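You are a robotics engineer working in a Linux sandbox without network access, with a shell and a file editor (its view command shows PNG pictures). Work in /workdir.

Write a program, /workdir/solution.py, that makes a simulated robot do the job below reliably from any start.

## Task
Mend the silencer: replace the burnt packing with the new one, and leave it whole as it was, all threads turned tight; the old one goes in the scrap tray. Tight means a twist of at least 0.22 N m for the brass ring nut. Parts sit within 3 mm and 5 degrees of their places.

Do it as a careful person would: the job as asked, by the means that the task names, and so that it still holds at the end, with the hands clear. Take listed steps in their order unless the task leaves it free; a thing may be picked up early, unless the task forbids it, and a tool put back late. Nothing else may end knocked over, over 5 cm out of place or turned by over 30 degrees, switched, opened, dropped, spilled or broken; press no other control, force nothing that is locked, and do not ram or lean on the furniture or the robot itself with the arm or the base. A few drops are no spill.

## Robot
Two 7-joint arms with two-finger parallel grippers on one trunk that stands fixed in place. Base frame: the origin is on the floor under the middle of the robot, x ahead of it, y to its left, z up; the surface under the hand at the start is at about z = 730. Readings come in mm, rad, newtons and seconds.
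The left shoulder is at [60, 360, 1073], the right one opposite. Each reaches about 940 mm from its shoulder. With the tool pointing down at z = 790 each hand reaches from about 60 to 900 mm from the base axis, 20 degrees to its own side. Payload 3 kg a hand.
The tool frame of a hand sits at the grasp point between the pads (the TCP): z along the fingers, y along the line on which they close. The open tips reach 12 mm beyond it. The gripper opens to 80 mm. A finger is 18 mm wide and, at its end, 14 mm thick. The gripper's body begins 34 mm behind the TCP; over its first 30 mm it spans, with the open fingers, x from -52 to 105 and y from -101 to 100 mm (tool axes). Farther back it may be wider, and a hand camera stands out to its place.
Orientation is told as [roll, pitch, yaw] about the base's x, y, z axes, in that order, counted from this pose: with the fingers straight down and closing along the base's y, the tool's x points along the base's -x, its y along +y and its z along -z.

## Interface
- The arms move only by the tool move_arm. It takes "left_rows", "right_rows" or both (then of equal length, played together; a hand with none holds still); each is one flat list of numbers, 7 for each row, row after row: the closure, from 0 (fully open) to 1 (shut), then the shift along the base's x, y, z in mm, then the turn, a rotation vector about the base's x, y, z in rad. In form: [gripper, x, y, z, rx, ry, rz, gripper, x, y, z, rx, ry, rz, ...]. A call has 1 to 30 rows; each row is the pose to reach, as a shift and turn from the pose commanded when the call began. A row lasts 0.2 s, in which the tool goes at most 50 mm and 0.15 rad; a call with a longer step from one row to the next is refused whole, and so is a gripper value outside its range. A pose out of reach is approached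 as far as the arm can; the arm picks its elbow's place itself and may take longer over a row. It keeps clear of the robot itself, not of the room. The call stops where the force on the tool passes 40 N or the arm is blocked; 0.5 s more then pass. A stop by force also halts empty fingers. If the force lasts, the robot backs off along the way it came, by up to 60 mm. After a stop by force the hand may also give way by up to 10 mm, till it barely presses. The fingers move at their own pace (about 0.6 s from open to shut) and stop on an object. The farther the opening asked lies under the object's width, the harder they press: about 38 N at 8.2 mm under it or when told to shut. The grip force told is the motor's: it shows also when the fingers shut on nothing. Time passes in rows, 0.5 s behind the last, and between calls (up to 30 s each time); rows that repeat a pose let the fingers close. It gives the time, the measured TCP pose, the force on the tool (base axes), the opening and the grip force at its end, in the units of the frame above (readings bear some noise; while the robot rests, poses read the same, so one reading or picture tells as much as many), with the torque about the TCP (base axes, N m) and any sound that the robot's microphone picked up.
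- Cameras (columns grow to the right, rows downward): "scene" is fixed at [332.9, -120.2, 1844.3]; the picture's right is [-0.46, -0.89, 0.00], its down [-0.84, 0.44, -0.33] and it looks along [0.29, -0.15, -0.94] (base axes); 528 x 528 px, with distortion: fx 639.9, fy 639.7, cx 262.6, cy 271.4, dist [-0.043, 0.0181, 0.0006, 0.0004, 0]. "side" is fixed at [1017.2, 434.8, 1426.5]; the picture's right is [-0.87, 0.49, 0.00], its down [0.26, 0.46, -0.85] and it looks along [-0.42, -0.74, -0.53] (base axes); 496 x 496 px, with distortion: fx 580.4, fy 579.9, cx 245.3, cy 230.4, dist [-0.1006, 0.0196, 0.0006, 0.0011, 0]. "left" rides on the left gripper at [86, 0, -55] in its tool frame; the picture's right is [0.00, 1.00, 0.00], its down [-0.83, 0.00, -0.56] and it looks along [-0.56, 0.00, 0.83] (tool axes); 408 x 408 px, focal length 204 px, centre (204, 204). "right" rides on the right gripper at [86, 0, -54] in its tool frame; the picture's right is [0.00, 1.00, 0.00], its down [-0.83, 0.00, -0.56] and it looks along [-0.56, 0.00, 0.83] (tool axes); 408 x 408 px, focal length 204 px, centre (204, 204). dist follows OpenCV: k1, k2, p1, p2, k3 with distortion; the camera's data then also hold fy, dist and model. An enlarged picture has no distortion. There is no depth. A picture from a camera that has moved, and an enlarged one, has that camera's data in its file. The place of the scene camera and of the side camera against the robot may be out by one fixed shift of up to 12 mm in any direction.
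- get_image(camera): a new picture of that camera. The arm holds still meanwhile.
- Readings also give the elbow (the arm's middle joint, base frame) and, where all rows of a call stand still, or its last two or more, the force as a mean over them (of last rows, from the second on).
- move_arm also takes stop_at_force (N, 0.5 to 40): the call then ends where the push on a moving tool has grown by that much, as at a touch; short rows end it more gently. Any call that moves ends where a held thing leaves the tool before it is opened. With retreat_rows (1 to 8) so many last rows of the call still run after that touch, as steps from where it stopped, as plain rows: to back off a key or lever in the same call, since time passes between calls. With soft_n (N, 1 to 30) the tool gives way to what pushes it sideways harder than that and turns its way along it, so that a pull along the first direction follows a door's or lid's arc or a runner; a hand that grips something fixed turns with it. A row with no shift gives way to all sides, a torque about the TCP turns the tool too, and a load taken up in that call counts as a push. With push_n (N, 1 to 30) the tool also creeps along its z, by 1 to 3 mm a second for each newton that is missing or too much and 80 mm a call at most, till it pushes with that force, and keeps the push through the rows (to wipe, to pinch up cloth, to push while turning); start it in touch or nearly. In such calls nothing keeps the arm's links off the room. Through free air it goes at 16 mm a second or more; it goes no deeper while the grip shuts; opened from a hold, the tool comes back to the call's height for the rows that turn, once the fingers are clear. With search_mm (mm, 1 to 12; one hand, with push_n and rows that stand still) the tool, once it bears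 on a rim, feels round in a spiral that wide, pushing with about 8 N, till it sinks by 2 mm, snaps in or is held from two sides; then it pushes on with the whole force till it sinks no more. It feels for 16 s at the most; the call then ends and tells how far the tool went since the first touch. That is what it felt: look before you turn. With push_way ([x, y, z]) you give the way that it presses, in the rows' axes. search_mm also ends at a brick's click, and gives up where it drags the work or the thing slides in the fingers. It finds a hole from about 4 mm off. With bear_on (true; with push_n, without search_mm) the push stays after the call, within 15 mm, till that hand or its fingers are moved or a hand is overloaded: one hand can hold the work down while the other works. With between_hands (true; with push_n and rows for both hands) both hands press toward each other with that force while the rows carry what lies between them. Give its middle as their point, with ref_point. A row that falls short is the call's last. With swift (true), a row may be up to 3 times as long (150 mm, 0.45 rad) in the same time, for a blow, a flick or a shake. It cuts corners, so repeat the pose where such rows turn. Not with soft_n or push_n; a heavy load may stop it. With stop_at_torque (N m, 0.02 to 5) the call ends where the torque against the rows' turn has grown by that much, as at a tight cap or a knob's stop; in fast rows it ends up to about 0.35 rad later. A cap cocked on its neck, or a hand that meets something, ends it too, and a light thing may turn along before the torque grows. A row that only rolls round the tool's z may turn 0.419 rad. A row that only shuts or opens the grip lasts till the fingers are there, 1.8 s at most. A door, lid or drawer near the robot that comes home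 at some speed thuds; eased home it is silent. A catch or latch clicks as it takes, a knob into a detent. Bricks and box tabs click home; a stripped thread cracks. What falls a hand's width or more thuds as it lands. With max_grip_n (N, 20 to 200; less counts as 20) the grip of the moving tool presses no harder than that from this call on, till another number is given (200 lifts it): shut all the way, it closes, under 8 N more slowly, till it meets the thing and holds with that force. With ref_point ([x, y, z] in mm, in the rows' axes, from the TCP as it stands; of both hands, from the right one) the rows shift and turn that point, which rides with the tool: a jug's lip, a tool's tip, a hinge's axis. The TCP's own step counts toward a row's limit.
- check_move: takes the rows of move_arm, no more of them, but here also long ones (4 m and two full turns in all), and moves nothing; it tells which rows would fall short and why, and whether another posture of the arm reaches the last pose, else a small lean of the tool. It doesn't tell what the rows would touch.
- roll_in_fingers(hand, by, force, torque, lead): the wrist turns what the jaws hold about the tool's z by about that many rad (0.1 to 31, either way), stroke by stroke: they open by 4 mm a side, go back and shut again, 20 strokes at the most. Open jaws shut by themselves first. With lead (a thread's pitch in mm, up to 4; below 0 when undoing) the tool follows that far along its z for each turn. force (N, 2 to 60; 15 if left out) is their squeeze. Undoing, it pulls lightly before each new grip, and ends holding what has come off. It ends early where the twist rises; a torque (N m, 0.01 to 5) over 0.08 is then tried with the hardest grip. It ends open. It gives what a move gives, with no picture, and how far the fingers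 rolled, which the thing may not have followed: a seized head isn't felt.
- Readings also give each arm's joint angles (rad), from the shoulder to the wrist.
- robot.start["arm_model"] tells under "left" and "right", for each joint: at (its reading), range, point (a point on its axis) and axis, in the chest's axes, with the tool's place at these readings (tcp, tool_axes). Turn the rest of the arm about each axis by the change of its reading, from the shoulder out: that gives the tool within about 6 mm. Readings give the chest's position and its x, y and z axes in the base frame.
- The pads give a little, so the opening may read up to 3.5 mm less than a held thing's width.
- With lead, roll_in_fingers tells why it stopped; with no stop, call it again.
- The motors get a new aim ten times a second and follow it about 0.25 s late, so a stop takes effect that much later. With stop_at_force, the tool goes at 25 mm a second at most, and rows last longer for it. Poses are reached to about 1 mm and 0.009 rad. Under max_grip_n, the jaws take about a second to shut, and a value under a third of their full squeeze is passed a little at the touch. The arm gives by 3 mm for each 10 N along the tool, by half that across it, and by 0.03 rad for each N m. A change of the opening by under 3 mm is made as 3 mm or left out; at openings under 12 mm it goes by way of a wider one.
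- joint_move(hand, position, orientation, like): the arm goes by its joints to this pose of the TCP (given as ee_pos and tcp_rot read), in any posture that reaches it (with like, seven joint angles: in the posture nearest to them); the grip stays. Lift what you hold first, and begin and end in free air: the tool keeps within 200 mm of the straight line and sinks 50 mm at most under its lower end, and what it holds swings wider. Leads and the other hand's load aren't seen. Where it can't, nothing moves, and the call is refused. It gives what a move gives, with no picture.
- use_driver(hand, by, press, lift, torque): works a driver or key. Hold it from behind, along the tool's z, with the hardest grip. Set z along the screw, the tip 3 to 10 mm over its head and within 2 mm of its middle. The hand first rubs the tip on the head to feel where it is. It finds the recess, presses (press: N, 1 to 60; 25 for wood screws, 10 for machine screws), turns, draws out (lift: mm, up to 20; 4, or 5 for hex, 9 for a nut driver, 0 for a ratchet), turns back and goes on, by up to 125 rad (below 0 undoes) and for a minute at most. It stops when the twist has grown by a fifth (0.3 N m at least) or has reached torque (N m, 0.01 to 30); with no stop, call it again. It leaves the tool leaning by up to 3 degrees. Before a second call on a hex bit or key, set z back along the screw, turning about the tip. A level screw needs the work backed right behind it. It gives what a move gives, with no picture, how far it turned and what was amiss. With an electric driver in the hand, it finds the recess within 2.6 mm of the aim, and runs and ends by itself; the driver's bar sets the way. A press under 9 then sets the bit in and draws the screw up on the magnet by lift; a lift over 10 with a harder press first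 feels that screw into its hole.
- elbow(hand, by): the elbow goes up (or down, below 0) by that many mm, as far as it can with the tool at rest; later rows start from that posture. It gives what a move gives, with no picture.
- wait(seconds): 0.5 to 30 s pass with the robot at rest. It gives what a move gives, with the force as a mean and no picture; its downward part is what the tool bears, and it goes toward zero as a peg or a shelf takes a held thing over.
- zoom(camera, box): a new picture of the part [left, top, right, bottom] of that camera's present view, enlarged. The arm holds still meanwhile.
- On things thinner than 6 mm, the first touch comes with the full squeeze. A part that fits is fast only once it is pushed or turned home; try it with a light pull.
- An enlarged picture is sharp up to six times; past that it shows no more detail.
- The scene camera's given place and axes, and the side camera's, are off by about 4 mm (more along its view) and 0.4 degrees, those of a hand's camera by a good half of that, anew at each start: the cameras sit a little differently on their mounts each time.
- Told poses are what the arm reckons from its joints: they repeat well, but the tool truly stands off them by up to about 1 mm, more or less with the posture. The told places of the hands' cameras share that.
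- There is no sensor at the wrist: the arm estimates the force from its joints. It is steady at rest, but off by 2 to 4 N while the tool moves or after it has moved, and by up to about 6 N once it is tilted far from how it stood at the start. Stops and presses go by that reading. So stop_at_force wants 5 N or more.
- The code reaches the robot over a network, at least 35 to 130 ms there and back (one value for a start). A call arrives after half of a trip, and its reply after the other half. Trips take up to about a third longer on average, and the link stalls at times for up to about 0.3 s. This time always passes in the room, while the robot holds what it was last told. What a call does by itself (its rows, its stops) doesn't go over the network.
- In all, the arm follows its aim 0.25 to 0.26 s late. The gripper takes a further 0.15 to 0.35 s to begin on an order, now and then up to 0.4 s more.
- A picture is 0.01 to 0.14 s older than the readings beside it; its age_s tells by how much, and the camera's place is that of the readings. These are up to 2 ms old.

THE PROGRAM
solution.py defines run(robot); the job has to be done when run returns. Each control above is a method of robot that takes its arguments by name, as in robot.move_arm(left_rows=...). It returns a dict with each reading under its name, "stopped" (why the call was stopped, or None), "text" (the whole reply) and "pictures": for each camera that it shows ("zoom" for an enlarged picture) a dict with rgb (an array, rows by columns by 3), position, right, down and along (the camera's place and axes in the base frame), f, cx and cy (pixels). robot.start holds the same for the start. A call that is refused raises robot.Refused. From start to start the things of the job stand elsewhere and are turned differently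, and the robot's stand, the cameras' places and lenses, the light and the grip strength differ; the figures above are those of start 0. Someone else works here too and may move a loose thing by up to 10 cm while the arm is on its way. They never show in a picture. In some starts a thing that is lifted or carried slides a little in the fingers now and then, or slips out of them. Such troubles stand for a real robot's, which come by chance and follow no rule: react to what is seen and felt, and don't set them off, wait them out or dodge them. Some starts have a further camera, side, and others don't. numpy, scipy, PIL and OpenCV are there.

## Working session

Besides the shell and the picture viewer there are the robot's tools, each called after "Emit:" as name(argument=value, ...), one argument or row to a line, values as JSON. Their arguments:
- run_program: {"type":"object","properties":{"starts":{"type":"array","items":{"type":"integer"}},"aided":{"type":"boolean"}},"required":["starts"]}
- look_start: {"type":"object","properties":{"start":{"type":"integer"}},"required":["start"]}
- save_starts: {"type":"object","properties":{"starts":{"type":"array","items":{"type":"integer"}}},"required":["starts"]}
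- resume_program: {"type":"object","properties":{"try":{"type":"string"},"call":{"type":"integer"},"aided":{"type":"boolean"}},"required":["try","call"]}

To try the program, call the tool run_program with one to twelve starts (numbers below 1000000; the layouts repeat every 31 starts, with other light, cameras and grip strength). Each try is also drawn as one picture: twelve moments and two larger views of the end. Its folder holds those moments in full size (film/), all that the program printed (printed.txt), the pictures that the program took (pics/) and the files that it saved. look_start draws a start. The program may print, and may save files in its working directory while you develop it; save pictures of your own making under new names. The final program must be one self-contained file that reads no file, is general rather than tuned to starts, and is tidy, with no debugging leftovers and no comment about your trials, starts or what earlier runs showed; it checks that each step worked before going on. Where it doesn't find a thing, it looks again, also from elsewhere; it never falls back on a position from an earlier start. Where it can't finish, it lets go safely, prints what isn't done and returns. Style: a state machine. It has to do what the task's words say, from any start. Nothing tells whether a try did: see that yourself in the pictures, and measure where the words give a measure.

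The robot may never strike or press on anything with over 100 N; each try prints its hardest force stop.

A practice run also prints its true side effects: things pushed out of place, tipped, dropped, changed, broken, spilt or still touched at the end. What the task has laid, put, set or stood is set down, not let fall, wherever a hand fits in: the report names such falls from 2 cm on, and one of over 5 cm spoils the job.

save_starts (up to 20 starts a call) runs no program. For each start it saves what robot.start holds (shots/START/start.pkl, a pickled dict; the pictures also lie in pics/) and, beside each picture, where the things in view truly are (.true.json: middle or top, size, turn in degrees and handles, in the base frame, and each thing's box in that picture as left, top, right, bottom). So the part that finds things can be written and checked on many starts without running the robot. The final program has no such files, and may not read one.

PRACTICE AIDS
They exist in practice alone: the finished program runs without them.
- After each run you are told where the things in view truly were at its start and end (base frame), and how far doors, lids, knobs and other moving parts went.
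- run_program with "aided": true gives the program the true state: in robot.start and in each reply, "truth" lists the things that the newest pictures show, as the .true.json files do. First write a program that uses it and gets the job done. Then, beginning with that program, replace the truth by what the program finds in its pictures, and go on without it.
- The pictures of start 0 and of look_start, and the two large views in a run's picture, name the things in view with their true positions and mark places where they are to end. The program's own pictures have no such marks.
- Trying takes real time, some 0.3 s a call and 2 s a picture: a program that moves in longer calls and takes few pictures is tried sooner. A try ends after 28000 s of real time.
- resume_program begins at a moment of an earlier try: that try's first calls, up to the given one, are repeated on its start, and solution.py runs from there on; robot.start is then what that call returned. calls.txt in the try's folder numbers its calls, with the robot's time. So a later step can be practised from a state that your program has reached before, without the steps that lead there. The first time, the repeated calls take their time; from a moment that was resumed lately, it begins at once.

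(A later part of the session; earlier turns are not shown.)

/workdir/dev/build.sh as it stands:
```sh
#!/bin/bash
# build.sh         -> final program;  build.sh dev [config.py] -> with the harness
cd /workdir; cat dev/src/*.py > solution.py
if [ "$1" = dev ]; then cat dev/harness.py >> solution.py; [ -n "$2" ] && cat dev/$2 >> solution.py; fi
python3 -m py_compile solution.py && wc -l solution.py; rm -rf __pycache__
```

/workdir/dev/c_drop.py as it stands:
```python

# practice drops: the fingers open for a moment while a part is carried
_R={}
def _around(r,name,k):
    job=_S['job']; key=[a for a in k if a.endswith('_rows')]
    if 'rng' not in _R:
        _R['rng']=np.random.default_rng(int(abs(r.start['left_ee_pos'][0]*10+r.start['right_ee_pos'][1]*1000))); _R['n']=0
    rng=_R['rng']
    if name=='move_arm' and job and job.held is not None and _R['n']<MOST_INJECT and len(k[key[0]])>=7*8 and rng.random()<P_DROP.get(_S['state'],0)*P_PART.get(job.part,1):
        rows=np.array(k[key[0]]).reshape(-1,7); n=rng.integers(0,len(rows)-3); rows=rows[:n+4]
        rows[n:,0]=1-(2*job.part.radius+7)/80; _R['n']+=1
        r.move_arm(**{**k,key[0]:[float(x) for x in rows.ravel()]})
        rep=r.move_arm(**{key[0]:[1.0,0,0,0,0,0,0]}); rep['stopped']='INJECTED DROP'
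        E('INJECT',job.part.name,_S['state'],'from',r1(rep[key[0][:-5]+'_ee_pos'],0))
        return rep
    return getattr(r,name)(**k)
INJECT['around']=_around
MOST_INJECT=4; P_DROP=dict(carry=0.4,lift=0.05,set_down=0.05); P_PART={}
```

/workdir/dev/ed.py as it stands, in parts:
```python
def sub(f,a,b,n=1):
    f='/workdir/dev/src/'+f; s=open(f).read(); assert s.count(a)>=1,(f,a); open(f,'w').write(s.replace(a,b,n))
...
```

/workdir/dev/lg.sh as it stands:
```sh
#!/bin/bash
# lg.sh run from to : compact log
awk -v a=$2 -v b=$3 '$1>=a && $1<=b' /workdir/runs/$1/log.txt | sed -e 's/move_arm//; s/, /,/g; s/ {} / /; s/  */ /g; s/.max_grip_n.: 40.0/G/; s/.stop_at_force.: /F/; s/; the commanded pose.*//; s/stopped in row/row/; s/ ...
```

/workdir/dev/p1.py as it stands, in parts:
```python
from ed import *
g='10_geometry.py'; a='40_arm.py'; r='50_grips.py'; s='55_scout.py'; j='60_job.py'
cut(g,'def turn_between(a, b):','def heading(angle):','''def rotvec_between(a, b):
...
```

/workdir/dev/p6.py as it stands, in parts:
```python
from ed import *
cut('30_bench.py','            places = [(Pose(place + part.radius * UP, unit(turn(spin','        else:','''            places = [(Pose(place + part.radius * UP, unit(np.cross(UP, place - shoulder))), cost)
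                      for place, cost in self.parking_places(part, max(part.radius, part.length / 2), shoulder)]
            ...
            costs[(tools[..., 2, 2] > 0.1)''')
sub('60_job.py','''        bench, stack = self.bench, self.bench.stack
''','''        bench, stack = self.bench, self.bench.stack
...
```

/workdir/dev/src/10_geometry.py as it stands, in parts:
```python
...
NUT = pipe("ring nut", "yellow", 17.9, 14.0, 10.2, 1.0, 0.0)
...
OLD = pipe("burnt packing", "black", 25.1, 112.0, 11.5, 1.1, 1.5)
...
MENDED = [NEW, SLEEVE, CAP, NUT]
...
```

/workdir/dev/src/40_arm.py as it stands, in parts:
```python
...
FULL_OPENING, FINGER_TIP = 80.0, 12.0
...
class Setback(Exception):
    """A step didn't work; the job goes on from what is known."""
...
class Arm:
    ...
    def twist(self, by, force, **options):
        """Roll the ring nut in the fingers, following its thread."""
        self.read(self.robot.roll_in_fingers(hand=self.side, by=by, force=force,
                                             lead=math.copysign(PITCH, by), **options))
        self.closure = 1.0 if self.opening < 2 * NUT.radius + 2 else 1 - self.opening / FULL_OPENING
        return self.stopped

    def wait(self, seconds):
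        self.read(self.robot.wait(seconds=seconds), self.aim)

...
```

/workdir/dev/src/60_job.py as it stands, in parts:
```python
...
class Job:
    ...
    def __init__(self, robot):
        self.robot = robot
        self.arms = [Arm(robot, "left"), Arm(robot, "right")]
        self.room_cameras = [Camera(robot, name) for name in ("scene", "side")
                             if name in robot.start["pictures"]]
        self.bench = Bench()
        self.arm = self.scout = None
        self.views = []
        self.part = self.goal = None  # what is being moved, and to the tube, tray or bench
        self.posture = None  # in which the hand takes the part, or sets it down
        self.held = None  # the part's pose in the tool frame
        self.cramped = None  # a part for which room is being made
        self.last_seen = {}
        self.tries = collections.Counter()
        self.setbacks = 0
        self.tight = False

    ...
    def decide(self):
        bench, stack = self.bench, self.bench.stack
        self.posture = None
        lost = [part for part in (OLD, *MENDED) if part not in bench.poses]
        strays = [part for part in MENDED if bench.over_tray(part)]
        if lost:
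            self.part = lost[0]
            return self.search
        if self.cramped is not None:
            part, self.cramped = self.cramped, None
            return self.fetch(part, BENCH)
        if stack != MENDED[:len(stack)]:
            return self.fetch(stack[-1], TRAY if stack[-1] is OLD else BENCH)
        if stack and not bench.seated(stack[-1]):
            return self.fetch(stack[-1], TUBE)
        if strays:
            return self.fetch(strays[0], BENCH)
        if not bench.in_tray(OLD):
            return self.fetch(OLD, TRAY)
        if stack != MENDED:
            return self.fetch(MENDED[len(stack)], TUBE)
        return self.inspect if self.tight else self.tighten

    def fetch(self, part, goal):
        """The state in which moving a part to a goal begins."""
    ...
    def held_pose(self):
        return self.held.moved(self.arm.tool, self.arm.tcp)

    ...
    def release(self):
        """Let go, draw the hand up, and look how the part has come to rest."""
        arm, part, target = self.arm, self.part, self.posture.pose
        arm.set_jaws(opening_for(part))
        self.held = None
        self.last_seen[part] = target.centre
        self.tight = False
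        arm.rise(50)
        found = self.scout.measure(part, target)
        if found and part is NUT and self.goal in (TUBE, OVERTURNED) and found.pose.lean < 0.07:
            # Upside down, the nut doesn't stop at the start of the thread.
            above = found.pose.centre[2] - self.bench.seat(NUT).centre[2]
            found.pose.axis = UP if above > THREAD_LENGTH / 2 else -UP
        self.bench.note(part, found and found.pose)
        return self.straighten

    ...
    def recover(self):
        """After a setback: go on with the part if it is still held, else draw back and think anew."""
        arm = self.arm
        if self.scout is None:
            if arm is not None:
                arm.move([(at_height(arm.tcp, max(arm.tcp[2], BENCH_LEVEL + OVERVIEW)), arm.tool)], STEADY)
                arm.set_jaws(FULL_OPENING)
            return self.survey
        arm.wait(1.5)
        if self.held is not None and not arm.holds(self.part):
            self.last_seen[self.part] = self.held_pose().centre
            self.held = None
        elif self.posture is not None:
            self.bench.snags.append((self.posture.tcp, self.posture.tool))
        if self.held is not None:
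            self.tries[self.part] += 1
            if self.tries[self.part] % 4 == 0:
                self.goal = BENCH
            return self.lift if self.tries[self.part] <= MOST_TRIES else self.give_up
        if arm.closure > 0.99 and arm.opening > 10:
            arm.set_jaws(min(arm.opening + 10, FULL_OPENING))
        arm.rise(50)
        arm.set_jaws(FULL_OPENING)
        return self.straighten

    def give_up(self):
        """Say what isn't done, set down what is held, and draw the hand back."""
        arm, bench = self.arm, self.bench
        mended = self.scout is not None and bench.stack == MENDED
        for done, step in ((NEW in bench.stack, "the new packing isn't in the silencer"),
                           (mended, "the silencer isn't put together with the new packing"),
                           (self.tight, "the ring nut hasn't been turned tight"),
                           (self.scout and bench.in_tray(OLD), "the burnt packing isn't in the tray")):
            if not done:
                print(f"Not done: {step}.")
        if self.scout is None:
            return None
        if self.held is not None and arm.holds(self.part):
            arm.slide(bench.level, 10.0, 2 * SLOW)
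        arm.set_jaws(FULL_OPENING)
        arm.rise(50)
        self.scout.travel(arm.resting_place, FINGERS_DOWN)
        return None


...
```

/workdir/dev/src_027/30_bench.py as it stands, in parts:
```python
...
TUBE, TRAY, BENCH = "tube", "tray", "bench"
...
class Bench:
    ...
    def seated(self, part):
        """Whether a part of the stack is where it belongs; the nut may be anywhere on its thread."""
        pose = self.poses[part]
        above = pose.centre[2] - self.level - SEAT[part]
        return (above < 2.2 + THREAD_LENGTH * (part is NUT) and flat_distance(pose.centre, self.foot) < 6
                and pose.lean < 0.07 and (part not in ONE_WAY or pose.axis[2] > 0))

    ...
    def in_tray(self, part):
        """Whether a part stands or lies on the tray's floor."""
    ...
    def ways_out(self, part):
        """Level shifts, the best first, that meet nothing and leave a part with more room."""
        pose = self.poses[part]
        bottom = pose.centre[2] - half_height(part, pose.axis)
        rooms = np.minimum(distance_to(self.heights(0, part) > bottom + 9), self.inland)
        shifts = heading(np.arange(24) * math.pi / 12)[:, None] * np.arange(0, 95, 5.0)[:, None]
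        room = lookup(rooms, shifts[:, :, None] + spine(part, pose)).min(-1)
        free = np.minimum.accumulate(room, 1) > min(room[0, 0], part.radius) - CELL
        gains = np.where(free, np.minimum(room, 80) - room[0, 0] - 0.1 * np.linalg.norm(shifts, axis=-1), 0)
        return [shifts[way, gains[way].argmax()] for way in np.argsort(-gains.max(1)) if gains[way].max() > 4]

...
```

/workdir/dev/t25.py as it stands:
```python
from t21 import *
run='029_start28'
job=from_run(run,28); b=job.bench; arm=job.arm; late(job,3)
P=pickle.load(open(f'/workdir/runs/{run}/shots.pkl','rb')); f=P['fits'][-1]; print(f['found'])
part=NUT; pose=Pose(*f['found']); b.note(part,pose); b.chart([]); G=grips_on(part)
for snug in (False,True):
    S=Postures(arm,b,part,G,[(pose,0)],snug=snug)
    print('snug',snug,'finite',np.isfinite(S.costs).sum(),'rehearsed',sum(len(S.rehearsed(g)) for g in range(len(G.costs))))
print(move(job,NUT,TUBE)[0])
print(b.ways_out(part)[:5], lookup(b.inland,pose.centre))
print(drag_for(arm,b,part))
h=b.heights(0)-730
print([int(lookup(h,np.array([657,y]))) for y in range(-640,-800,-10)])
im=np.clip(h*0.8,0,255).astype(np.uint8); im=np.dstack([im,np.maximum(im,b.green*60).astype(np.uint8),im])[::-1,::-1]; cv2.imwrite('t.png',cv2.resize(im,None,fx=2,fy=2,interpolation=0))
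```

View /workdir/dev/t.png

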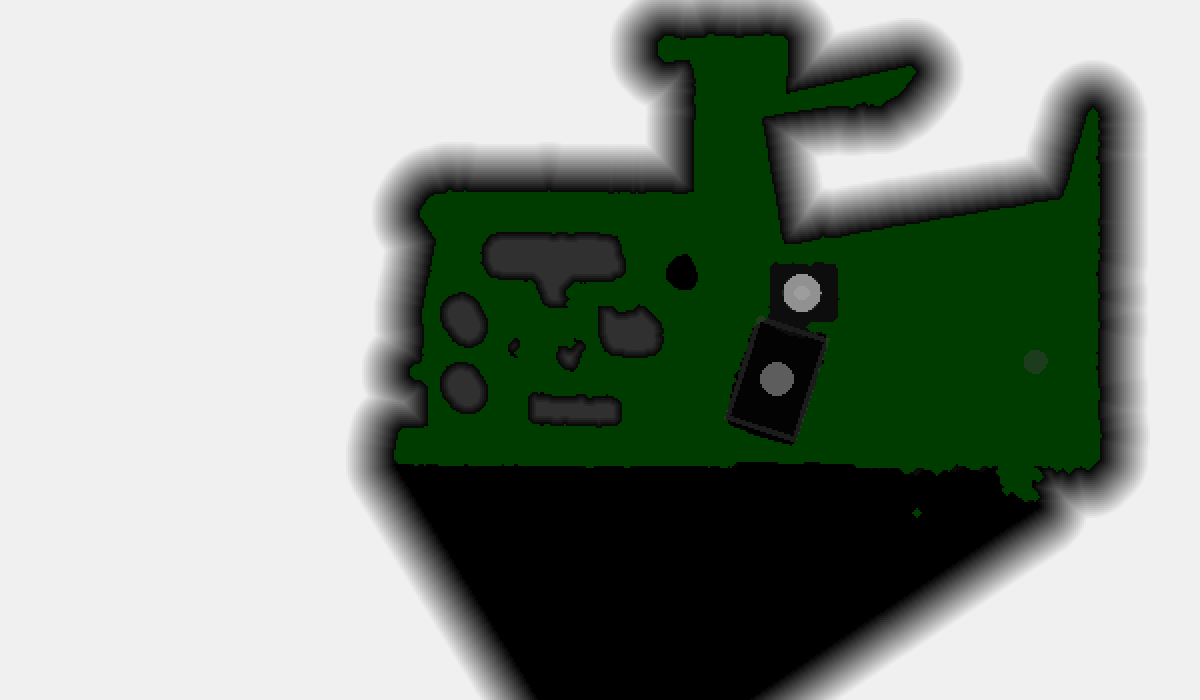

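```bash
cd /workdir/dev; python3 - <<'E'
from ed import *
sub('30_bench.py','np.minimum(room, 80) - room[0, 0]','np.minimum(room, 140) - room[0, 0]')
sub('60_job.py','''        self.last_seen = {}
''','''        self.fallen = set()  # parts that slipped, and haven't been set down by hand since
        self.last_seen = {}
''')
sub('60_job.py','''        if stack and not bench.seated(stack[-1]):''','''        if stack and (stack[-1] in self.fallen or not bench.seated(stack[-1])):''')
sub('60_job.py','''        return self.inspect if self.tight else self.tighten
''','''        if not self.tight:
            return self.tighten
        return self.fetch(OLD, TRAY) if OLD in self.fallen else self.inspect
''')
sub('60_job.py','''        self.last_seen[part] = target.centre
        self.tight = False
''','''        self.last_seen[part] = target.centre
        self.fallen.discard(part)
        self.tight &= part is OLD
''')
sub('60_job.py','''            self.last_seen[self.part] = self.held_pose().centre
''','''            self.last_seen[self.part] = self.held_pose().centre
            self.fallen.add(self.part)
''')
sub('60_job.py','''        mended = self.scout is not None and bench.stack == MENDED
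''','''        mended = self.scout is not None and bench.stack == MENDED
        scrapped = self.scout is not None and bench.in_tray(OLD) and OLD not in self.fallen
''')
sub('60_job.py','''(self.scout and bench.in_tray(OLD), "the burnt packing isn't in the tray")):''','''(scrapped, "the burnt packing hasn't been set down in the tray")):''')
sub('40_arm.py','''        self.closure = 1.0 if self.opening < 2 * NUT.radius + 2 else 1 - self.opening / FULL_OPENING
        return self.stopped
''','''        self.closure = 1.0 if self.opening < 2 * NUT.radius + 2 else 1 - self.opening / FULL_OPENING
        if "blocked" in self.stopped or "passed its limit" in self.stopped:
            raise Setback(f"the arm was stopped: {self.stopped}")
        return self.stopped
''')
E
python3 t25.py; grep -h "roll_in" ../runs/0[12]*/log.txt | grep "'by': 1" | sed 's/.*\] \(.*\)\[.fingers rolled.*/\1/' | sed 's/0\.[0-9]*/X/g' | cut -c1-120 | sort | uniq -c | sort -rn
```

```text
(array([ 655.92621234, -654.63126302,  748.63556751]), array([0.97641769, 0.21584792, 0.00426308]))
snug False finite 16 rehearsed 0
snug True finite 76 rehearsed 0
NO TAKE
[array([3.6739404e-15, 6.0000000e+01, 0.0000000e+00]), array([-15.52914271,  57.95554958,   0.        ]), array([15.52914271, 57.95554958,  0.        ]), array([32.5       , 56.29165125,  0.        ]), array([56.56854249, 56.56854249,  0.        ])] 84.0
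(array([ 655.92621234, -654.63126302,  778.53573016]), array([[ 0.25881905,  0.96592583,  0.        ],
       [ 0.96592583, -0.25881905,  0.        ],
       [ 0.        ,  0.        , -1.        ]]), array([3.6739404e-15, 6.0000000e+01, 0.0000000e+00]))
[36, 36, 36, 36, 0, 0, 0, 0, 0, 0, 0, 12, 48, 96, 132, 168]
    165  
     68 the twist at the wrist rose to the torque asked for 
```

```bash
cd /workdir; sed -i 's/^            if h+._ee_pos. in rep:/            if h+'"'"'_ee_pos'"'"' in rep:/; s/if any(.out of reach. in e or .heard. in e for e in ex): E/if name!="elbow" and any("out of reach" in e or "heard" in e for e in ex): E/' dev/harness.py; grep -n 'name!="elbow"' dev/harness.py | cut -c1-120; sed 's/^MOST_INJECT=.*/MOST_INJECT=4; P_DROP=dict(carry=0.1,lift=0.05,set_down=0.6); P_PART={}/; s/\*P_PART.get(job.part,1)/*(job.goal!=BENCH)/' dev/c_drop.py > dev/c_drop2.py; dev/build.sh dev c_drop.py
```

```text
44:                if name!="elbow" and any("out of reach" in e or "heard" in e for e in ex): E(_S['state'],[e[:90] for 
2026 solution.py
```

Emit:
run_program(
  starts=[28,25,23],
  aided=true,
)

```text
start 28: the program ran to its end; ended at 1249 s after 614 calls; force stops 17, the hardest at 40 N; side effects: sil burnt was dropped, not set down; burnt packing was let fall 8 cm into its place; picture: runs/030_start28/film.png
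truly, at the start (base frame, mm): new packing middle [788.0, -124.0, 786.0], turned 38.0 degrees; silencer sleeve middle [760.0, -305.0, 832.0], turned -90.0 degrees; blue end cap middle [760.0, -305.0, 900.0], turned -90.0 degrees; brass ring nut middle [760.0, -305.0, 918.0], turned -90.0 degrees; scrap tray top [623.0, -261.0, 734.0], turned -107.0 degrees; large white bulb middle [580.0, 83.0, 757.0], turned -90.0 degrees; small orange bulb middle [580.0, 35.0, 754.0], turned -90.0 degrees; small orange bulb middle [580.0, -13.0, 754.0], turned -90.0 degrees; bulb rack middle [580.0, 35.0, 737.0], turned -90.0 degrees; wide red lens middle [695.0, -50.0, 757.0], turned -90.0 degrees; red reflector button middle [660.0, 43.0, 737.0], turned -90.0 degrees; round orange lens middle [605.0, 200.0, 754.0], turned -90.0 degrees; chrome reflector bowl middle [670.0, 115.0, 741.0], turned -90.0 degrees; round orange lens middle [705.0, 200.0, 754.0], turned -90.0 degrees
truly, at the end (base frame, mm): new packing middle [760.0, -305.0, 831.0], turned 7.0 degrees; silencer sleeve middle [760.0, -305.0, 832.0], turned -105.0 degrees; blue end cap middle [760.0, -305.0, 900.0], turned -105.0 degrees; brass ring nut middle [777.0, -738.0, 747.0], turned 163.0 degrees; burnt packing middle [666.0, -278.0, 790.0], turned -87.0 degrees; scrap tray top [623.0, -261.0, 734.0], turned -107.0 degrees
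at 40 N (the readings are from after th
make_room: the arm was stopped: stopped in row 11 (right hand): the force on the tool passed its limit at 40 N (the readings are from after the stop); the commanded pose is now the measured one
553 make_room ring nut
556 make_room stopped in row 11 (right hand): the force on the tool passed its limit at 40 N (the readings are from after th
make_room: the arm was stopped: stopped in row 11 (right hand): the force on the tool passed its limit at 40 N (the readings are from after the stop); the commanded pose is now the measured one
562 make_room ring nut
565 make_room stopped in row 11 (right hand): the force on the tool passed its limit at 40 N (the readings are from after th
make_room: the arm was stopped: stopped in row 11 (right hand): the force on the tool passed its limit at 40 N (the readings are from after the stop); the commanded pose is now the measured one
571 make_room ring nut
574 make_room stopped in row 11 (right hand): the force on the tool passed its limit at 40 N (the readings are from after th
make_room: the arm was stopped: stopped in row 11 (right hand): the force on the tool passed its limit at 40 N (the readings are from after the stop); the commanded pose is now the measured one
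580 make_room ring nut
583 make_room stopped in row 11 (right hand): the force on the tool passed its limit at 40 N (the readings are from after th
make_room: the arm was stopped: stopped in row 11 (right hand): the force on the tool passed its limit at 40 N (the readings are from after the stop); the commanded pose is now the measured one
589 make_room ring nut
592 make_room stopped in row 11 (right hand): the force on the tool passed its limit at 40 N (the readings are from after th
make_room: the arm was stopped: stopped in row 11 (right hand): the force on the tool passed its limit at 40 N (the readings are from after the stop); the commanded pose is now the measured one
598 make_room ring nut
601 make_room stopped in row 11 (right hand): the force on the tool passed its limit at 40 N (the readings are from after th
make_room: the arm was stopped: stopped in row 11 (right hand): the force on the tool passed its limit at 40 N (the readings are from after the stop); the commanded pose is now the measured one
Not done: the silencer isn't put together with the new packing.
Not done: the ring nut hasn't been turned tight.
Not done: the burnt packing hasn't been set down in the tray.
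t 1249.1 calls 610 cpu 247 setbacks 20

start 25: the program ran to its end; ended at 858 s after 313 calls; force stops 0; side effects: none; picture: runs/030_start25/film.png
truly, at the start (base frame, mm): new packing middle [850.0, -122.0, 786.0], turned -41.0 degrees; silencer sleeve middle [760.0, -255.0, 832.0], turned -90.0 degrees; blue end cap middle [760.0, -255.0, 900.0], turned -90.0 degrees; brass ring nut middle [760.0, -255.0, 918.0], turned -90.0 degrees; scrap tray top [624.0, -153.0, 734.0], turned -87.0 degrees; small orange bulb middle [580.0, 37.0, 754.0], turned -90.0 degrees; wide red lens middle [695.0, 0.0, 757.0], turned -90.0 degrees; small orange bulb middle [580.0, 85.0, 754.0], turned -90.0 degrees; large white bulb middle [580.0, 133.0, 757.0], turned -90.0 degrees; bulb rack middle [580.0, 85.0, 737.0], turned -90.0 degrees; red reflector button middle [660.0, 93.0, 737.0], turned -90.0 degrees; chrome reflector bowl middle [670.0, 165.0, 741.0], turned -90.0 degrees; round orange lens middle [605.0, 250.0, 754.0], turned -90.0 degrees; scrap tray middle [624.0, -153.0, 747.0], turned -87.0 degrees; round orange lens middle [705.0, 250.0, 754.0], turned -90.0 degrees; black lamp housing middle [785.0, 115.0, 744.0], turned -90.0 degrees
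truly, at the end (base frame, mm): new packing middle [761.0, -255.0, 831.0], turned -49.0 degrees; silencer sleeve middle [760.0, -255.0, 832.0], turned 79.0 degrees; blue end cap middle [760.0, -255.0, 900.0], turned -91.0 degrees; brass ring nut middle [760.0, -255.0, 918.0], turned 4.0 degrees; burnt packing middle [623.0, -152.0, 790.0], turned 11.0 degrees; scrap tray top [624.0, -153.0, 734.0], turned -87.0 degrees
43 INJECT ring nut carry from [714.0, -340.0, 878.0]
43 SLID brass ring nut [0.0, 2.0, 6.0] [3.0, 17.0, 141.0] at [ 697. -341.  737.] tilt 0 carry
carry: the arm was stopped: INJECTED DROP
78 INJECT sleeve lift from [760.0, -254.0, 934.0]
lift: the sleeve slipped out of the fingers
98 INJECT sleeve carry from [697.0, -273.0, 1034.0]
98 SLID silencer sleeve [1.0, -1.0, 62.0] [81.0, 12.0, 276.0] at [ 612. -272.  759.] tilt 90 carry
carry: the arm was stopped: INJECTED DROP
135 INJECT burnt packing carry from [710.0, -217.0, 1003.0]
135 MOVED silencer sleeve [ 612. -272.  759.] [ 610. -301.  759.] tilt 90 carry tcp [761.0, -254.0, 1046.0]
135 SLID burnt packing [-36.0, -0.0, 25.0] [-228.0, 21.0, 98.0] at [ 706. -273.  760.] tilt 84 carry
carry: the arm was stopped: INJECTED DROP
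The silencer is mended, its nut is tight, and the burnt packing is in the tray.
t 858.4 calls 309 cpu 71 setbacks 4

start 23: the program ran to its end; ended at 754 s after 250 calls; force stops 0; side effects: none; picture: runs/030_start23/film.png
truly, at the start (base frame, mm): new packing middle [824.0, -204.0, 786.0], turned -144.0 degrees; silencer sleeve middle [760.0, -305.0, 832.0], turned -90.0 degrees; blue end cap middle [760.0, -305.0, 900.0], turned -90.0 degrees; brass ring nut middle [760.0, -305.0, 918.0], turned -90.0 degrees; scrap tray top [637.0, -197.0, 734.0], turned -87.0 degrees; small orange bulb middle [580.0, 35.0, 754.0], turned -90.0 degrees; small orange bulb middle [580.0, -13.0, 754.0], turned -90.0 degrees; large white bulb middle [580.0, 83.0, 757.0], turned -90.0 degrees; bulb rack middle [580.0, 35.0, 737.0], turned -90.0 degrees; wide red lens middle [695.0, -50.0, 757.0], turned -90.0 degrees; round orange lens middle [605.0, 200.0, 754.0], turned -90.0 degrees; red reflector button middle [660.0, 43.0, 737.0], turned -90.0 degrees; chrome reflector bowl middle [670.0, 115.0, 741.0], turned -90.0 degrees
truly, at the end (base frame, mm): new packing middle [760.0, -304.0, 831.0], turned -152.0 degrees; silencer sleeve middle [760.0, -305.0, 832.0], turned -95.0 degrees; blue end cap middle [760.0, -305.0, 900.0], turned -90.0 degrees; brass ring nut middle [760.0, -305.0, 918.0], turned -19.0 degrees; burnt packing middle [639.0, -194.0, 790.0], turned -74.0 degrees; scrap tray top [637.0, -197.0, 734.0], turned -87.0 degrees
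43 INJECT ring nut carry from [720.0, -398.0, 858.0]
43 SLID brass ring nut [1.0, 1.0, 5.0] [-2.0, 3.0, 121.0] at [ 718. -395.  737.] tilt 0 carry
carry: the arm was stopped: INJECTED DROP
101 INJECT burnt packing carry from [640.0, -196.0, 886.0]
carry: the arm was stopped: INJECTED DROP
215 INJECT burnt packing lift from [668.0, -220.0, 886.0]
lift: the burnt packing slipped out of the fingers
The silencer is mended, its nut is tight, and the burnt packing is in the tray.
t 754.2 calls 247 cpu 49 setbacks 3
```

```bash
cd /workdir; grep -n "make_room\|MOVED\|SLID" runs/030_start28/printed.txt | cut -c1-150 | head -14; n=$(grep -m1 "== make_room" runs/030_start28/log.txt | cut -d' ' -f1); dev/lg.sh 030_start28 $n $((n+14)) 220; n=$(grep -m1 "passed its limit" runs/030_start28/log.txt | cut -d' ' -f1); dev/lg.sh 030_start28 $((n-4)) $((n+12)) 220
```

```text
2:43 SLID brass ring nut [-1.0, -0.0, 6.0] [24.0, -10.0, 196.0] at [ 761. -377.  748.] tilt 90 carry
7:263 SLID new packing [-36.0, -0.0, 26.0] [-112.0, -43.0, 24.0] at [ 785. -154.  786.] tilt 0 carry
9:333 make_room ring nut
10:339 make_room stopped in row 26 (right hand): the force on the tool passed its limit at 40 N (the readings are from after th
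11:339 MOVED brass ring nut [ 762. -377.  747.] [ 756. -395.  737.] tilt 180 make_room tcp [761.0, -376.0, 780.0]
13:380 SLID brass ring nut [-5.0, 1.0, 6.0] [15.0, -81.0, 436.0] at [ 777. -738.  747.] tilt 89 carry
15:463 make_room ring nut
16:466 make_room stopped in row 12 (right hand): the force on the tool passed its limit at 40 N (the readings are from after th
17:make_room: the arm was stopped: stopped in row 12 (right hand): the force on the tool passed its limit at 40 N (the readings are from after the sto
18:472 make_room ring nut
19:475 make_room stopped in row 11 (right hand): the force on the tool passed its limit at 40 N (the readings are from after th
20:make_room: the arm was stopped: stopped in row 11 (right hand): the force on the tool passed its limit at 40 N (the readings are from after the sto
21:481 make_room ring nut
22:484 make_room stopped in row 11 (right hand): the force on the tool passed its limit at 40 N (the readings are from after th
333 728s fit end cap sup 0.90 n 116 [759.0,-304.4,900.4] lean 0.1 ERR [-1.0,0.6,0.4] 0 tint 1.00
333 728s fit end cap sup 0.44 n 211 [759.2,-304.4,901.2] lean 177.0 ERR [-0.8,0.6,1.2] 0 tint 1.00
333 728s fit end cap sup 0.88 n 115 [759.0,-304.4,900.4] lean 0.0 ERR [-1.0,0.6,0.4] 0 tint 1.00
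333 728s == straighten end cap tube
333 728s == decide end cap tube
333 728s == reach ring nut tube
333 728s !! make_room ring nut
333 728s == make_room ring nut tube
335 733s 1 {G} [757.4,-305.9,960.7] [-0.005,-0.007,0.079] F [2.6,0.1,-1.3] w 0.0 q7 0.019 el [298.0,-345.0,1296.0] 
336 738s 22 [760.6,-376.3,914.3] [-0.007,0.498,-2.356] F [2.5,-2.1,-1.5] w 0.0 q7 1.679 el [293.0,-361.0,1302.0] 
337 744s 25 {F7.0} [760.3,-375.7,801.1] [-0.007,0.496,-2.357] F [3.3,-1.7,-0.2] w 0.0 q7 1.508 el [337.0,-368.0,1245.0] 
338 748s 25 {F6.0} [760.7,-376.3,780.0] [-0.007,0.496,-2.357] F [4.3,-0.2,-2.0] w 0.0 q7 1.48 el [345.0,-371.0,1231.0] row 21: TOUCH
339 754s 30 {'push_n': 7.0,'push_way': [0,0,-1]} [741.9,-449.8,745.2] [-0.005,0.502,-2.351] F [0.8,0.6,0.9] w 0.0 q7 1.312 el [350.0,-409.0,1215.0] row 26: the force on the tool passed its limit at 40 N (the readings are
339 754s !! make_room row 26: the force on the tool passed its limit at 40 N (the readings are from after th
339 754s !! MOVED brass ring nut [ 762. -377. 747.] [ 756. -395. 737.] tilt 180 make_room tcp [761.0,-376.0,780.0]
340 756s 8 [741.8,-449.7,794.7] [-0.005,0.502,-2.351] F [3.2,-0.8,-2.1] w 0.0 q7 1.377 el [333.0,-402.0,1247.0] 
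341 758s 1 {G} [741.8,-449.6,794.6] [-0.005,0.502,-2.351] F [3.3,-0.9,-2.0] w 80.2 q7 1.377 el [333.0,-402.0,1247.0] 
341 758s == decide ring nut tube
341 758s == search ring nut tube
342 763s 21 [652.0,-409.3,1080.4] [0.002,0.002,-0.58] F [1.0,0.1,-1.7] w 80.2 q7 0.483 el [183.0,-367.0,1375.0] 
343 763s fit ring nut sup 0.95 n 177 [753.9,-393.3,738.2] lean 1.5 ERR [-2.1,1.7,1.2] 180 tint 1.00
343 763s fit ring nut sup 0.55 n 142 [583.2,-297.7,752.3] lean 85.7 ERR [-172.8,97.3,15.3] 180 tint 1.00
343 763s fit ring nut sup 0.70 n 100 [548.2,-286.5,752.1] lean 85.1 ERR [-207.8,108.5,15.1] 180 tint 1.00
343 763s fit ring nut sup 0.58 n 97 [558.9,-290.9,752.1] lean 88.2 ERR [-197.1,104.1,15.1] 180 tint 0.87
343 763s fit ring nut sup 0.51 n 136 [596.3,-302.1,752.3] lean 85.0 ERR [-159.7,92.9,15.3] 180 tint 1.00
343 763s fit ring nut sup 0.60 n 154 [663.1,-323.4,752.9] lean 84.7 ERR [-92.9,71.6,15.9] 180 tint 1.00
344 769s 8 [651.9,-348.4,891.9] [-0.002,-0.001,-0.435] F [0.3,-1.4,-1.3] w 80.2 q7 0.44 el [252.0,-351.0,1337.0] 
345 771s 5 {F7.0} [652.6,-347.6,878.3] [-0.002,-0.001,-0.435] F [1.0,-0.8,0.5] w 80.2 q7 0.44 el [259.0,-350.0,1332.0] 
347 771s fit ring nut sup 0.89 n 169 [755.9,-394.4,736.0] lean 1.1 ERR [-0.1,0.6,-1.0] 180 tint 1.00
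347 771s fit ring nut sup 0.87 n 167 [755.4,-394.2,736.2] lean 0.0 ERR [-0.6,0.8,-0.8] 180 tint 1.00
335 733s 1 {G} [757.4,-305.9,960.7] [-0.005,-0.007,0.079] F [2.6,0.1,-1.3] w 0.0 q7 0.019 el [298.0,-345.0,1296.0] 
336 738s 22 [760.6,-376.3,914.3] [-0.007,0.498,-2.356] F [2.5,-2.1,-1.5] w 0.0 q7 1.679 el [293.0,-361.0,1302.0] 
337 744s 25 {F7.0} [760.3,-375.7,801.1] [-0.007,0.496,-2.357] F [3.3,-1.7,-0.2] w 0.0 q7 1.508 el [337.0,-368.0,1245.0] 
338 748s 25 {F6.0} [760.7,-376.3,780.0] [-0.007,0.496,-2.357] F [4.3,-0.2,-2.0] w 0.0 q7 1.48 el [345.0,-371.0,1231.0] row 21: TOUCH
339 754s 30 {'push_n': 7.0,'push_way': [0,0,-1]} [741.9,-449.8,745.2] [-0.005,0.502,-2.351] F [0.8,0.6,0.9] w 0.0 q7 1.312 el [350.0,-409.0,1215.0] row 26: the force on the tool passed its limit at 40 N (the readings are
339 754s !! make_room row 26: the force on the tool passed its limit at 40 N (the readings are from after th
339 754s !! MOVED brass ring nut [ 762. -377. 747.] [ 756. -395. 737.] tilt 180 make_room tcp [761.0,-376.0,780.0]
340 756s 8 [741.8,-449.7,794.7] [-0.005,0.502,-2.351] F [3.2,-0.8,-2.1] w 0.0 q7 1.377 el [333.0,-402.0,1247.0] 
341 758s 1 {G} [741.8,-449.6,794.6] [-0.005,0.502,-2.351] F [3.3,-0.9,-2.0] w 80.2 q7 1.377 el [333.0,-402.0,1247.0] 
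341 758s == decide ring nut tube
341 758s == search ring nut tube
342 763s 21 [652.0,-409.3,1080.4] [0.002,0.002,-0.58] F [1.0,0.1,-1.7] w 80.2 q7 0.483 el [183.0,-367.0,1375.0] 
343 763s fit ring nut sup 0.95 n 177 [753.9,-393.3,738.2] lean 1.5 ERR [-2.1,1.7,1.2] 180 tint 1.00
343 763s fit ring nut sup 0.55 n 142 [583.2,-297.7,752.3] lean 85.7 ERR [-172.8,97.3,15.3] 180 tint 1.00
343 763s fit ring nut sup 0.70 n 100 [548.2,-286.5,752.1] lean 85.1 ERR [-207.8,108.5,15.1] 180 tint 1.00
343 763s fit ring nut sup 0.58 n 97 [558.9,-290.9,752.1] lean 88.2 ERR [-197.1,104.1,15.1] 180 tint 0.87
343 763s fit ring nut sup 0.51 n 136 [596.3,-302.1,752.3] lean 85.0 ERR [-159.7,92.9,15.3] 180 tint 1.00
343 763s fit ring nut sup 0.60 n 154 [663.1,-323.4,752.9] lean 84.7 ERR [-92.9,71.6,15.9] 180 tint 1.00
344 769s 8 [651.9,-348.4,891.9] [-0.002,-0.001,-0.435] F [0.3,-1.4,-1.3] w 80.2 q7 0.44 el [252.0,-351.0,1337.0] 
345 771s 5 {F7.0} [652.6,-347.6,878.3] [-0.002,-0.001,-0.435] F [1.0,-0.8,0.5] w 80.2 q7 0.44 el [259.0,-350.0,1332.0] 
347 771s fit ring nut sup 0.89 n 169 [755.9,-394.4,736.0] lean 1.1 ERR [-0.1,0.6,-1.0] 180 tint 1.00
347 771s fit ring nut sup 0.87 n 167 [755.4,-394.2,736.2] lean 0.0 ERR [-0.6,0.8,-0.8] 180 tint 1.00
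348 771s == decide ring nut tube
348 771s == reach ring nut tube
350 773s 1 {G} [652.6,-347.6,878.3] [-0.002,-0.001,-0.435] F [0.9,-0.8,0.6] w 58.1 q7 0.44 el [259.0,-350.0,1332.0] 
351 777s 16 [755.0,-394.8,896.3] [0.003,0.698,-1.878] F [3.2,-1.5,-1.0] w 58.1 q7 1.124 el [312.0,-410.0,1275.0] 
```

View /workdir/runs/030_start28/film.png

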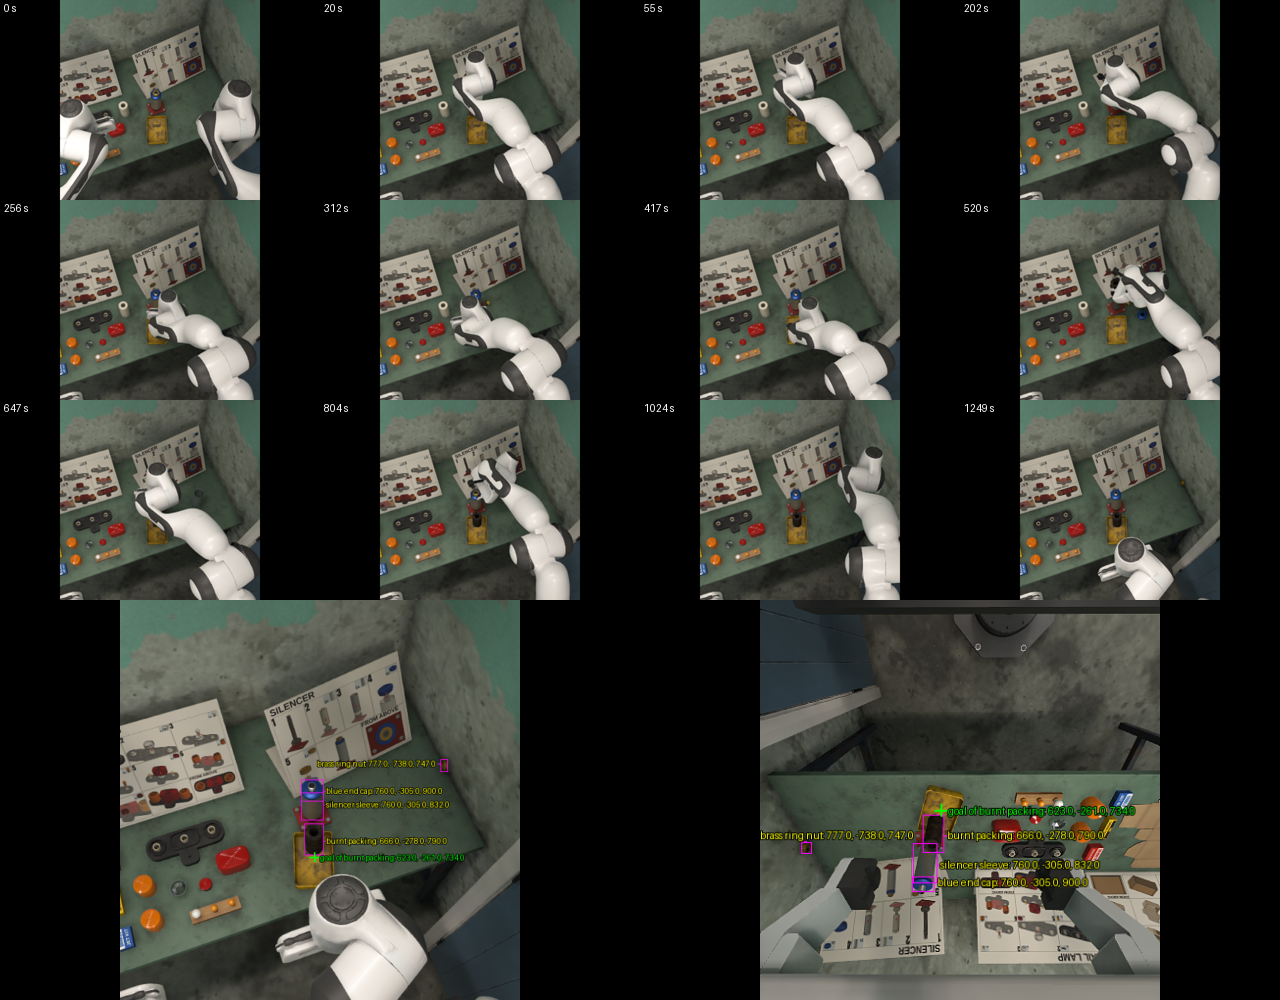

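```bash
cd /workdir; dev/lg.sh 030_start28 365 384 220; dev/lg.sh 030_start28 455 476 220
```

```text
365 806s 8 [760.1,-305.7,985.2] [0.002,0.721,-1.489] F [1.8,-1.2,-1.8] w 58.1 q7 1.131 el [313.0,-392.0,1276.0] 
366 806s fit ring nut sup 0.67 n 121 [758.8,-304.8,917.3] lean 2.0 ERR [-1.2,0.2,-0.7] 180 tint 1.00
366 806s fit ring nut sup 0.68 n 129 [758.8,-304.5,917.6] lean 0.0 ERR [-1.2,0.5,-0.4] 180 tint 1.00
366 806s == straighten ring nut tube
367 810s 14 [682.3,-286.6,1000.2] [0.001,0.004,-0.239] F [-0.1,-0.7,-2.0] w 58.1 q7 0.368 el [233.0,-344.0,1350.0] 
368 810s elbow 0 {'hand': 'right','by': 150} [682.3,-286.7,1000.1] [0.002,0.003,-0.241] F [-0.1,-0.7,-2.2] w 58.1 q7 0.37 el [233.0,-345.0,1350.0] ['right hand out of reach,approached as far as the arm can: row 1']
368 810s == decide ring nut tube
368 810s == reach ring nut tube
370 813s 1 {G} [682.3,-286.7,1000.1] [0.002,0.003,-0.241] F [-0.1,-0.6,-2.1] w 58.1 q7 0.37 el [233.0,-345.0,1350.0] 
371 818s 22 [757.8,-300.4,983.9] [0.44,1.571,2.19] F [-0.4,-1.8,1.0] w 58.1 q7 -0.894 el [323.0,-228.0,1215.0] 
372 819s 5 {F7.0} [758.6,-300.6,969.7] [0.052,1.571,1.804] F [-0.8,-1.3,-0.5] w 58.1 q7 -0.88 el [326.0,-227.0,1207.0] 
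373 819s fit ring nut sup 0.64 n 112 [759.1,-303.8,917.1] lean 177.7 ERR [-0.9,1.2,-0.9] 180 tint 1.00
373 819s fit ring nut sup 0.56 n 111 [759.0,-303.6,917.7] lean 180.0 ERR [-1.0,1.4,-0.3] 180 tint 1.00
373 819s == grasp ring nut on its side on the bench
374 821s 3 [758.8,-299.6,969.9] [0.086,1.571,1.836] F [-0.8,-1.2,-0.9] w 58.1 q7 -0.881 el [327.0,-226.0,1206.0] 
375 826s 21 {F7.0} [758.9,-299.5,922.4] [0.042,1.571,1.793] F [-1.5,-3.4,-1.4] w 58.1 q7 -0.836 el [337.0,-222.0,1178.0] 
376 827s 1 {G} [758.3,-299.5,922.8] [0.831,1.571,2.588] F [-1.9,-4.1,-0.9] w 35.0 q7 -0.833 el [336.0,-222.0,1180.0] 
376 827s == lift ring nut on its side on the bench
377 830s 10 {F25.0} [758.6,-299.2,958.5] [0.466,1.571,2.225] F [-1.9,-4.6,-2.9] w 35.0 q7 -0.867 el [328.0,-225.0,1201.0] 
378 830s fit ring nut sup 0.85 n 143 [758.1,-303.4,953.5] lean 179.8 ERR [-0.9,1.6,-0.5] 180 tint 1.00
378 830s fit ring nut sup 0.84 n 143 [758.1,-303.3,953.6] lean 180.0 ERR [-0.9,1.7,-0.4] 180 tint 1.00
378 830s == carry ring nut on its side on the bench
380 830s !! INJECT ring nut carry from [715.0,-355.0,962.0]
380 836s 30 [715.0,-354.6,961.8] [-0.879,0.037,0.22] F [-0.4,-1.6,-0.5] w 0.0 q7 0.506 el [274.0,-300.0,1312.0] INJECTED DROP 
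380 836s !! SLID brass ring nut [-5.0,1.0,6.0] [15.0,-81.0,436.0] at [ 777. -738. 747.] tilt 89 carry
380 836s !! setback the arm was stopped: INJECTED DROP
380 836s == recover ring nut on its side on the bench
381 838s wait 0 {'seconds': 1.5} [715.0,-354.6,961.8] [-0.879,0.037,0.22] F [-0.3,-1.5,-0.5] w 0.0 q7 0.506 el [274.0,-300.0,1312.0] 
382 840s 8 [715.0,-354.6,1011.8] [-0.879,0.037,0.22] F [-1.8,-0.9,0.2] w 0.0 q7 0.436 el [257.0,-305.0,1327.0] 
383 842s 1 {G} [715.0,-354.6,1011.7] [-0.879,0.037,0.22] F [-1.7,-0.9,0.1] w 80.2 q7 0.436 el [257.0,-305.0,1327.0] 
383 842s == straighten ring nut on its side on the bench
383 842s == decide ring nut on its side on the bench
383 842s == search ring nut on its side on the bench
384 845s 11 [627.5,-319.1,1080.5] [0.002,0.0,-0.381] F [-0.4,0.5,0.1] w 80.2 q7 0.45 el [160.0,-352.0,1384.0] 
456 930s fit ring nut sup 0.82 n 173 [775.2,-738.2,747.4] lean 90.0 ERR [-1.8,-0.2,0.4] 90 tint 1.00
457 934s 13 [622.4,-553.1,892.8] [0.0,0.003,0.321] F [1.3,-0.7,-2.4] w 80.2 q7 -0.653 el [243.0,-422.0,1336.0] 
458 937s 14 {F7.0} [622.4,-553.1,836.6] [0.002,0.003,0.32] F [0.3,-1.0,-1.8] w 80.2 q7 -0.653 el [270.0,-431.0,1313.0] 
459 937s fit ring nut sup 0.81 n 47 [774.9,-738.6,747.4] lean 90.3 ERR [-2.1,-0.6,0.4] 90 tint 0.38
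460 942s 22 [660.6,-599.6,892.3] [-0.002,0.003,-2.082] F [1.4,-0.6,-0.3] w 80.2 q7 1.518 el [290.0,-395.0,1303.0] 
461 946s 14 {F7.0} [660.7,-599.9,835.8] [-0.002,0.003,-2.082] F [0.8,-1.2,0.4] w 80.2 q7 1.487 el [312.0,-399.0,1277.0] 
462 946s fit ring nut sup 0.82 n 167 [775.8,-738.9,747.2] lean 89.6 ERR [-1.2,-0.9,0.2] 90 tint 1.00
463 946s == decide ring nut on its side on the bench
463 946s == reach ring nut tube
463 946s !! make_room ring nut
463 946s == make_room ring nut tube
465 951s 1 {G} [660.7,-599.9,835.9] [-0.002,0.003,-2.082] F [0.8,-1.1,0.5] w 0.0 q7 1.487 el [312.0,-399.0,1277.0] 
466 954s 12 [774.0,-732.3,906.7] [0.003,-0.717,-1.323] F [-0.4,-1.2,0.1] w 3.4 q7 1.232 el [359.0,-394.0,1201.0] row 12: the force on the tool passed its limit at 40 N (the readings are from after the stop)
466 954s !! make_room row 12: the force on the tool passed its limit at 40 N (the readings are from after th
467 956s 8 [707.6,-659.0,896.5] [0.146,-0.29,-1.774] F [-1.4,-2.7,-2.2] w 0.0 q7 1.37 el [317.0,-390.0,1272.0] 
467 956s !! setback the arm was stopped: row 12: the force on the tool passed its limit at 40 N (the readings are from after the stop)
467 956s == recover ring nut tube
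468 958s wait 0 {'seconds': 1.5} [707.6,-659.1,896.3] [0.146,-0.291,-1.774] F [-1.4,-2.7,-2.3] w 0.0 q7 1.37 el [317.0,-390.0,1272.0] 
469 960s 8 [707.3,-659.2,946.2] [0.146,-0.291,-1.774] F [0.3,-1.9,-1.1] w 0.0 q7 1.367 el [301.0,-388.0,1292.0] 
470 962s 1 {G} [707.3,-659.2,946.2] [0.146,-0.291,-1.774] F [0.4,-1.8,-1.1] w 80.2 q7 1.367 el [301.0,-388.0,1292.0] 
470 962s == straighten ring nut tube
471 964s 10 [654.7,-599.0,999.8] [0.003,-0.005,-0.887] F [0.0,-1.2,-1.8] w 80.2 q7 0.436 el [239.0,-408.0,1342.0] 
472 966s elbow 0 {'hand': 'right','by': 150} [654.8,-598.9,999.9] [0.004,-0.007,-0.886] F [-0.1,-1.2,-1.8] w 80.2 q7 0.436 el [239.0,-408.0,1342.0] ['right hand out of reach,approached as far as the arm can: row 1']
472 966s == decide ring nut tube
472 966s == reach ring nut tube
472 966s !! make_room ring nut
472 966s == make_room ring nut tube
474 970s 1 {G} [654.8,-598.9,999.9] [0.004,-0.007,-0.886] F [0.0,-1.2,-1.8] w 0.0 q7 0.436 el [239.0,-408.0,1342.0] 
475 972s 11 [771.9,-732.0,906.6] [-0.012,-0.723,-1.291] F [-1.5,-0.1,-1.4] w 3.8 q7 1.183 el [360.0,-388.0,1199.0] row 11: the force on the tool passed its limit at 40 N (the readings are from after the stop)
475 972s !! make_room row 11: the force on the tool passed its limit at 40 N (the readings are from after th
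476 974s 7 [705.2,-658.8,908.1] [-0.077,-0.314,-1.059] F [0.1,0.0,0.7] w 0.0 q7 0.752 el [307.0,-403.0,1282.0] 
476 974s !! setback the arm was stopped: row 11: the force on the tool passed its limit at 40 N (the readings are from after the stop)
476 974s == recover ring nut tube
```

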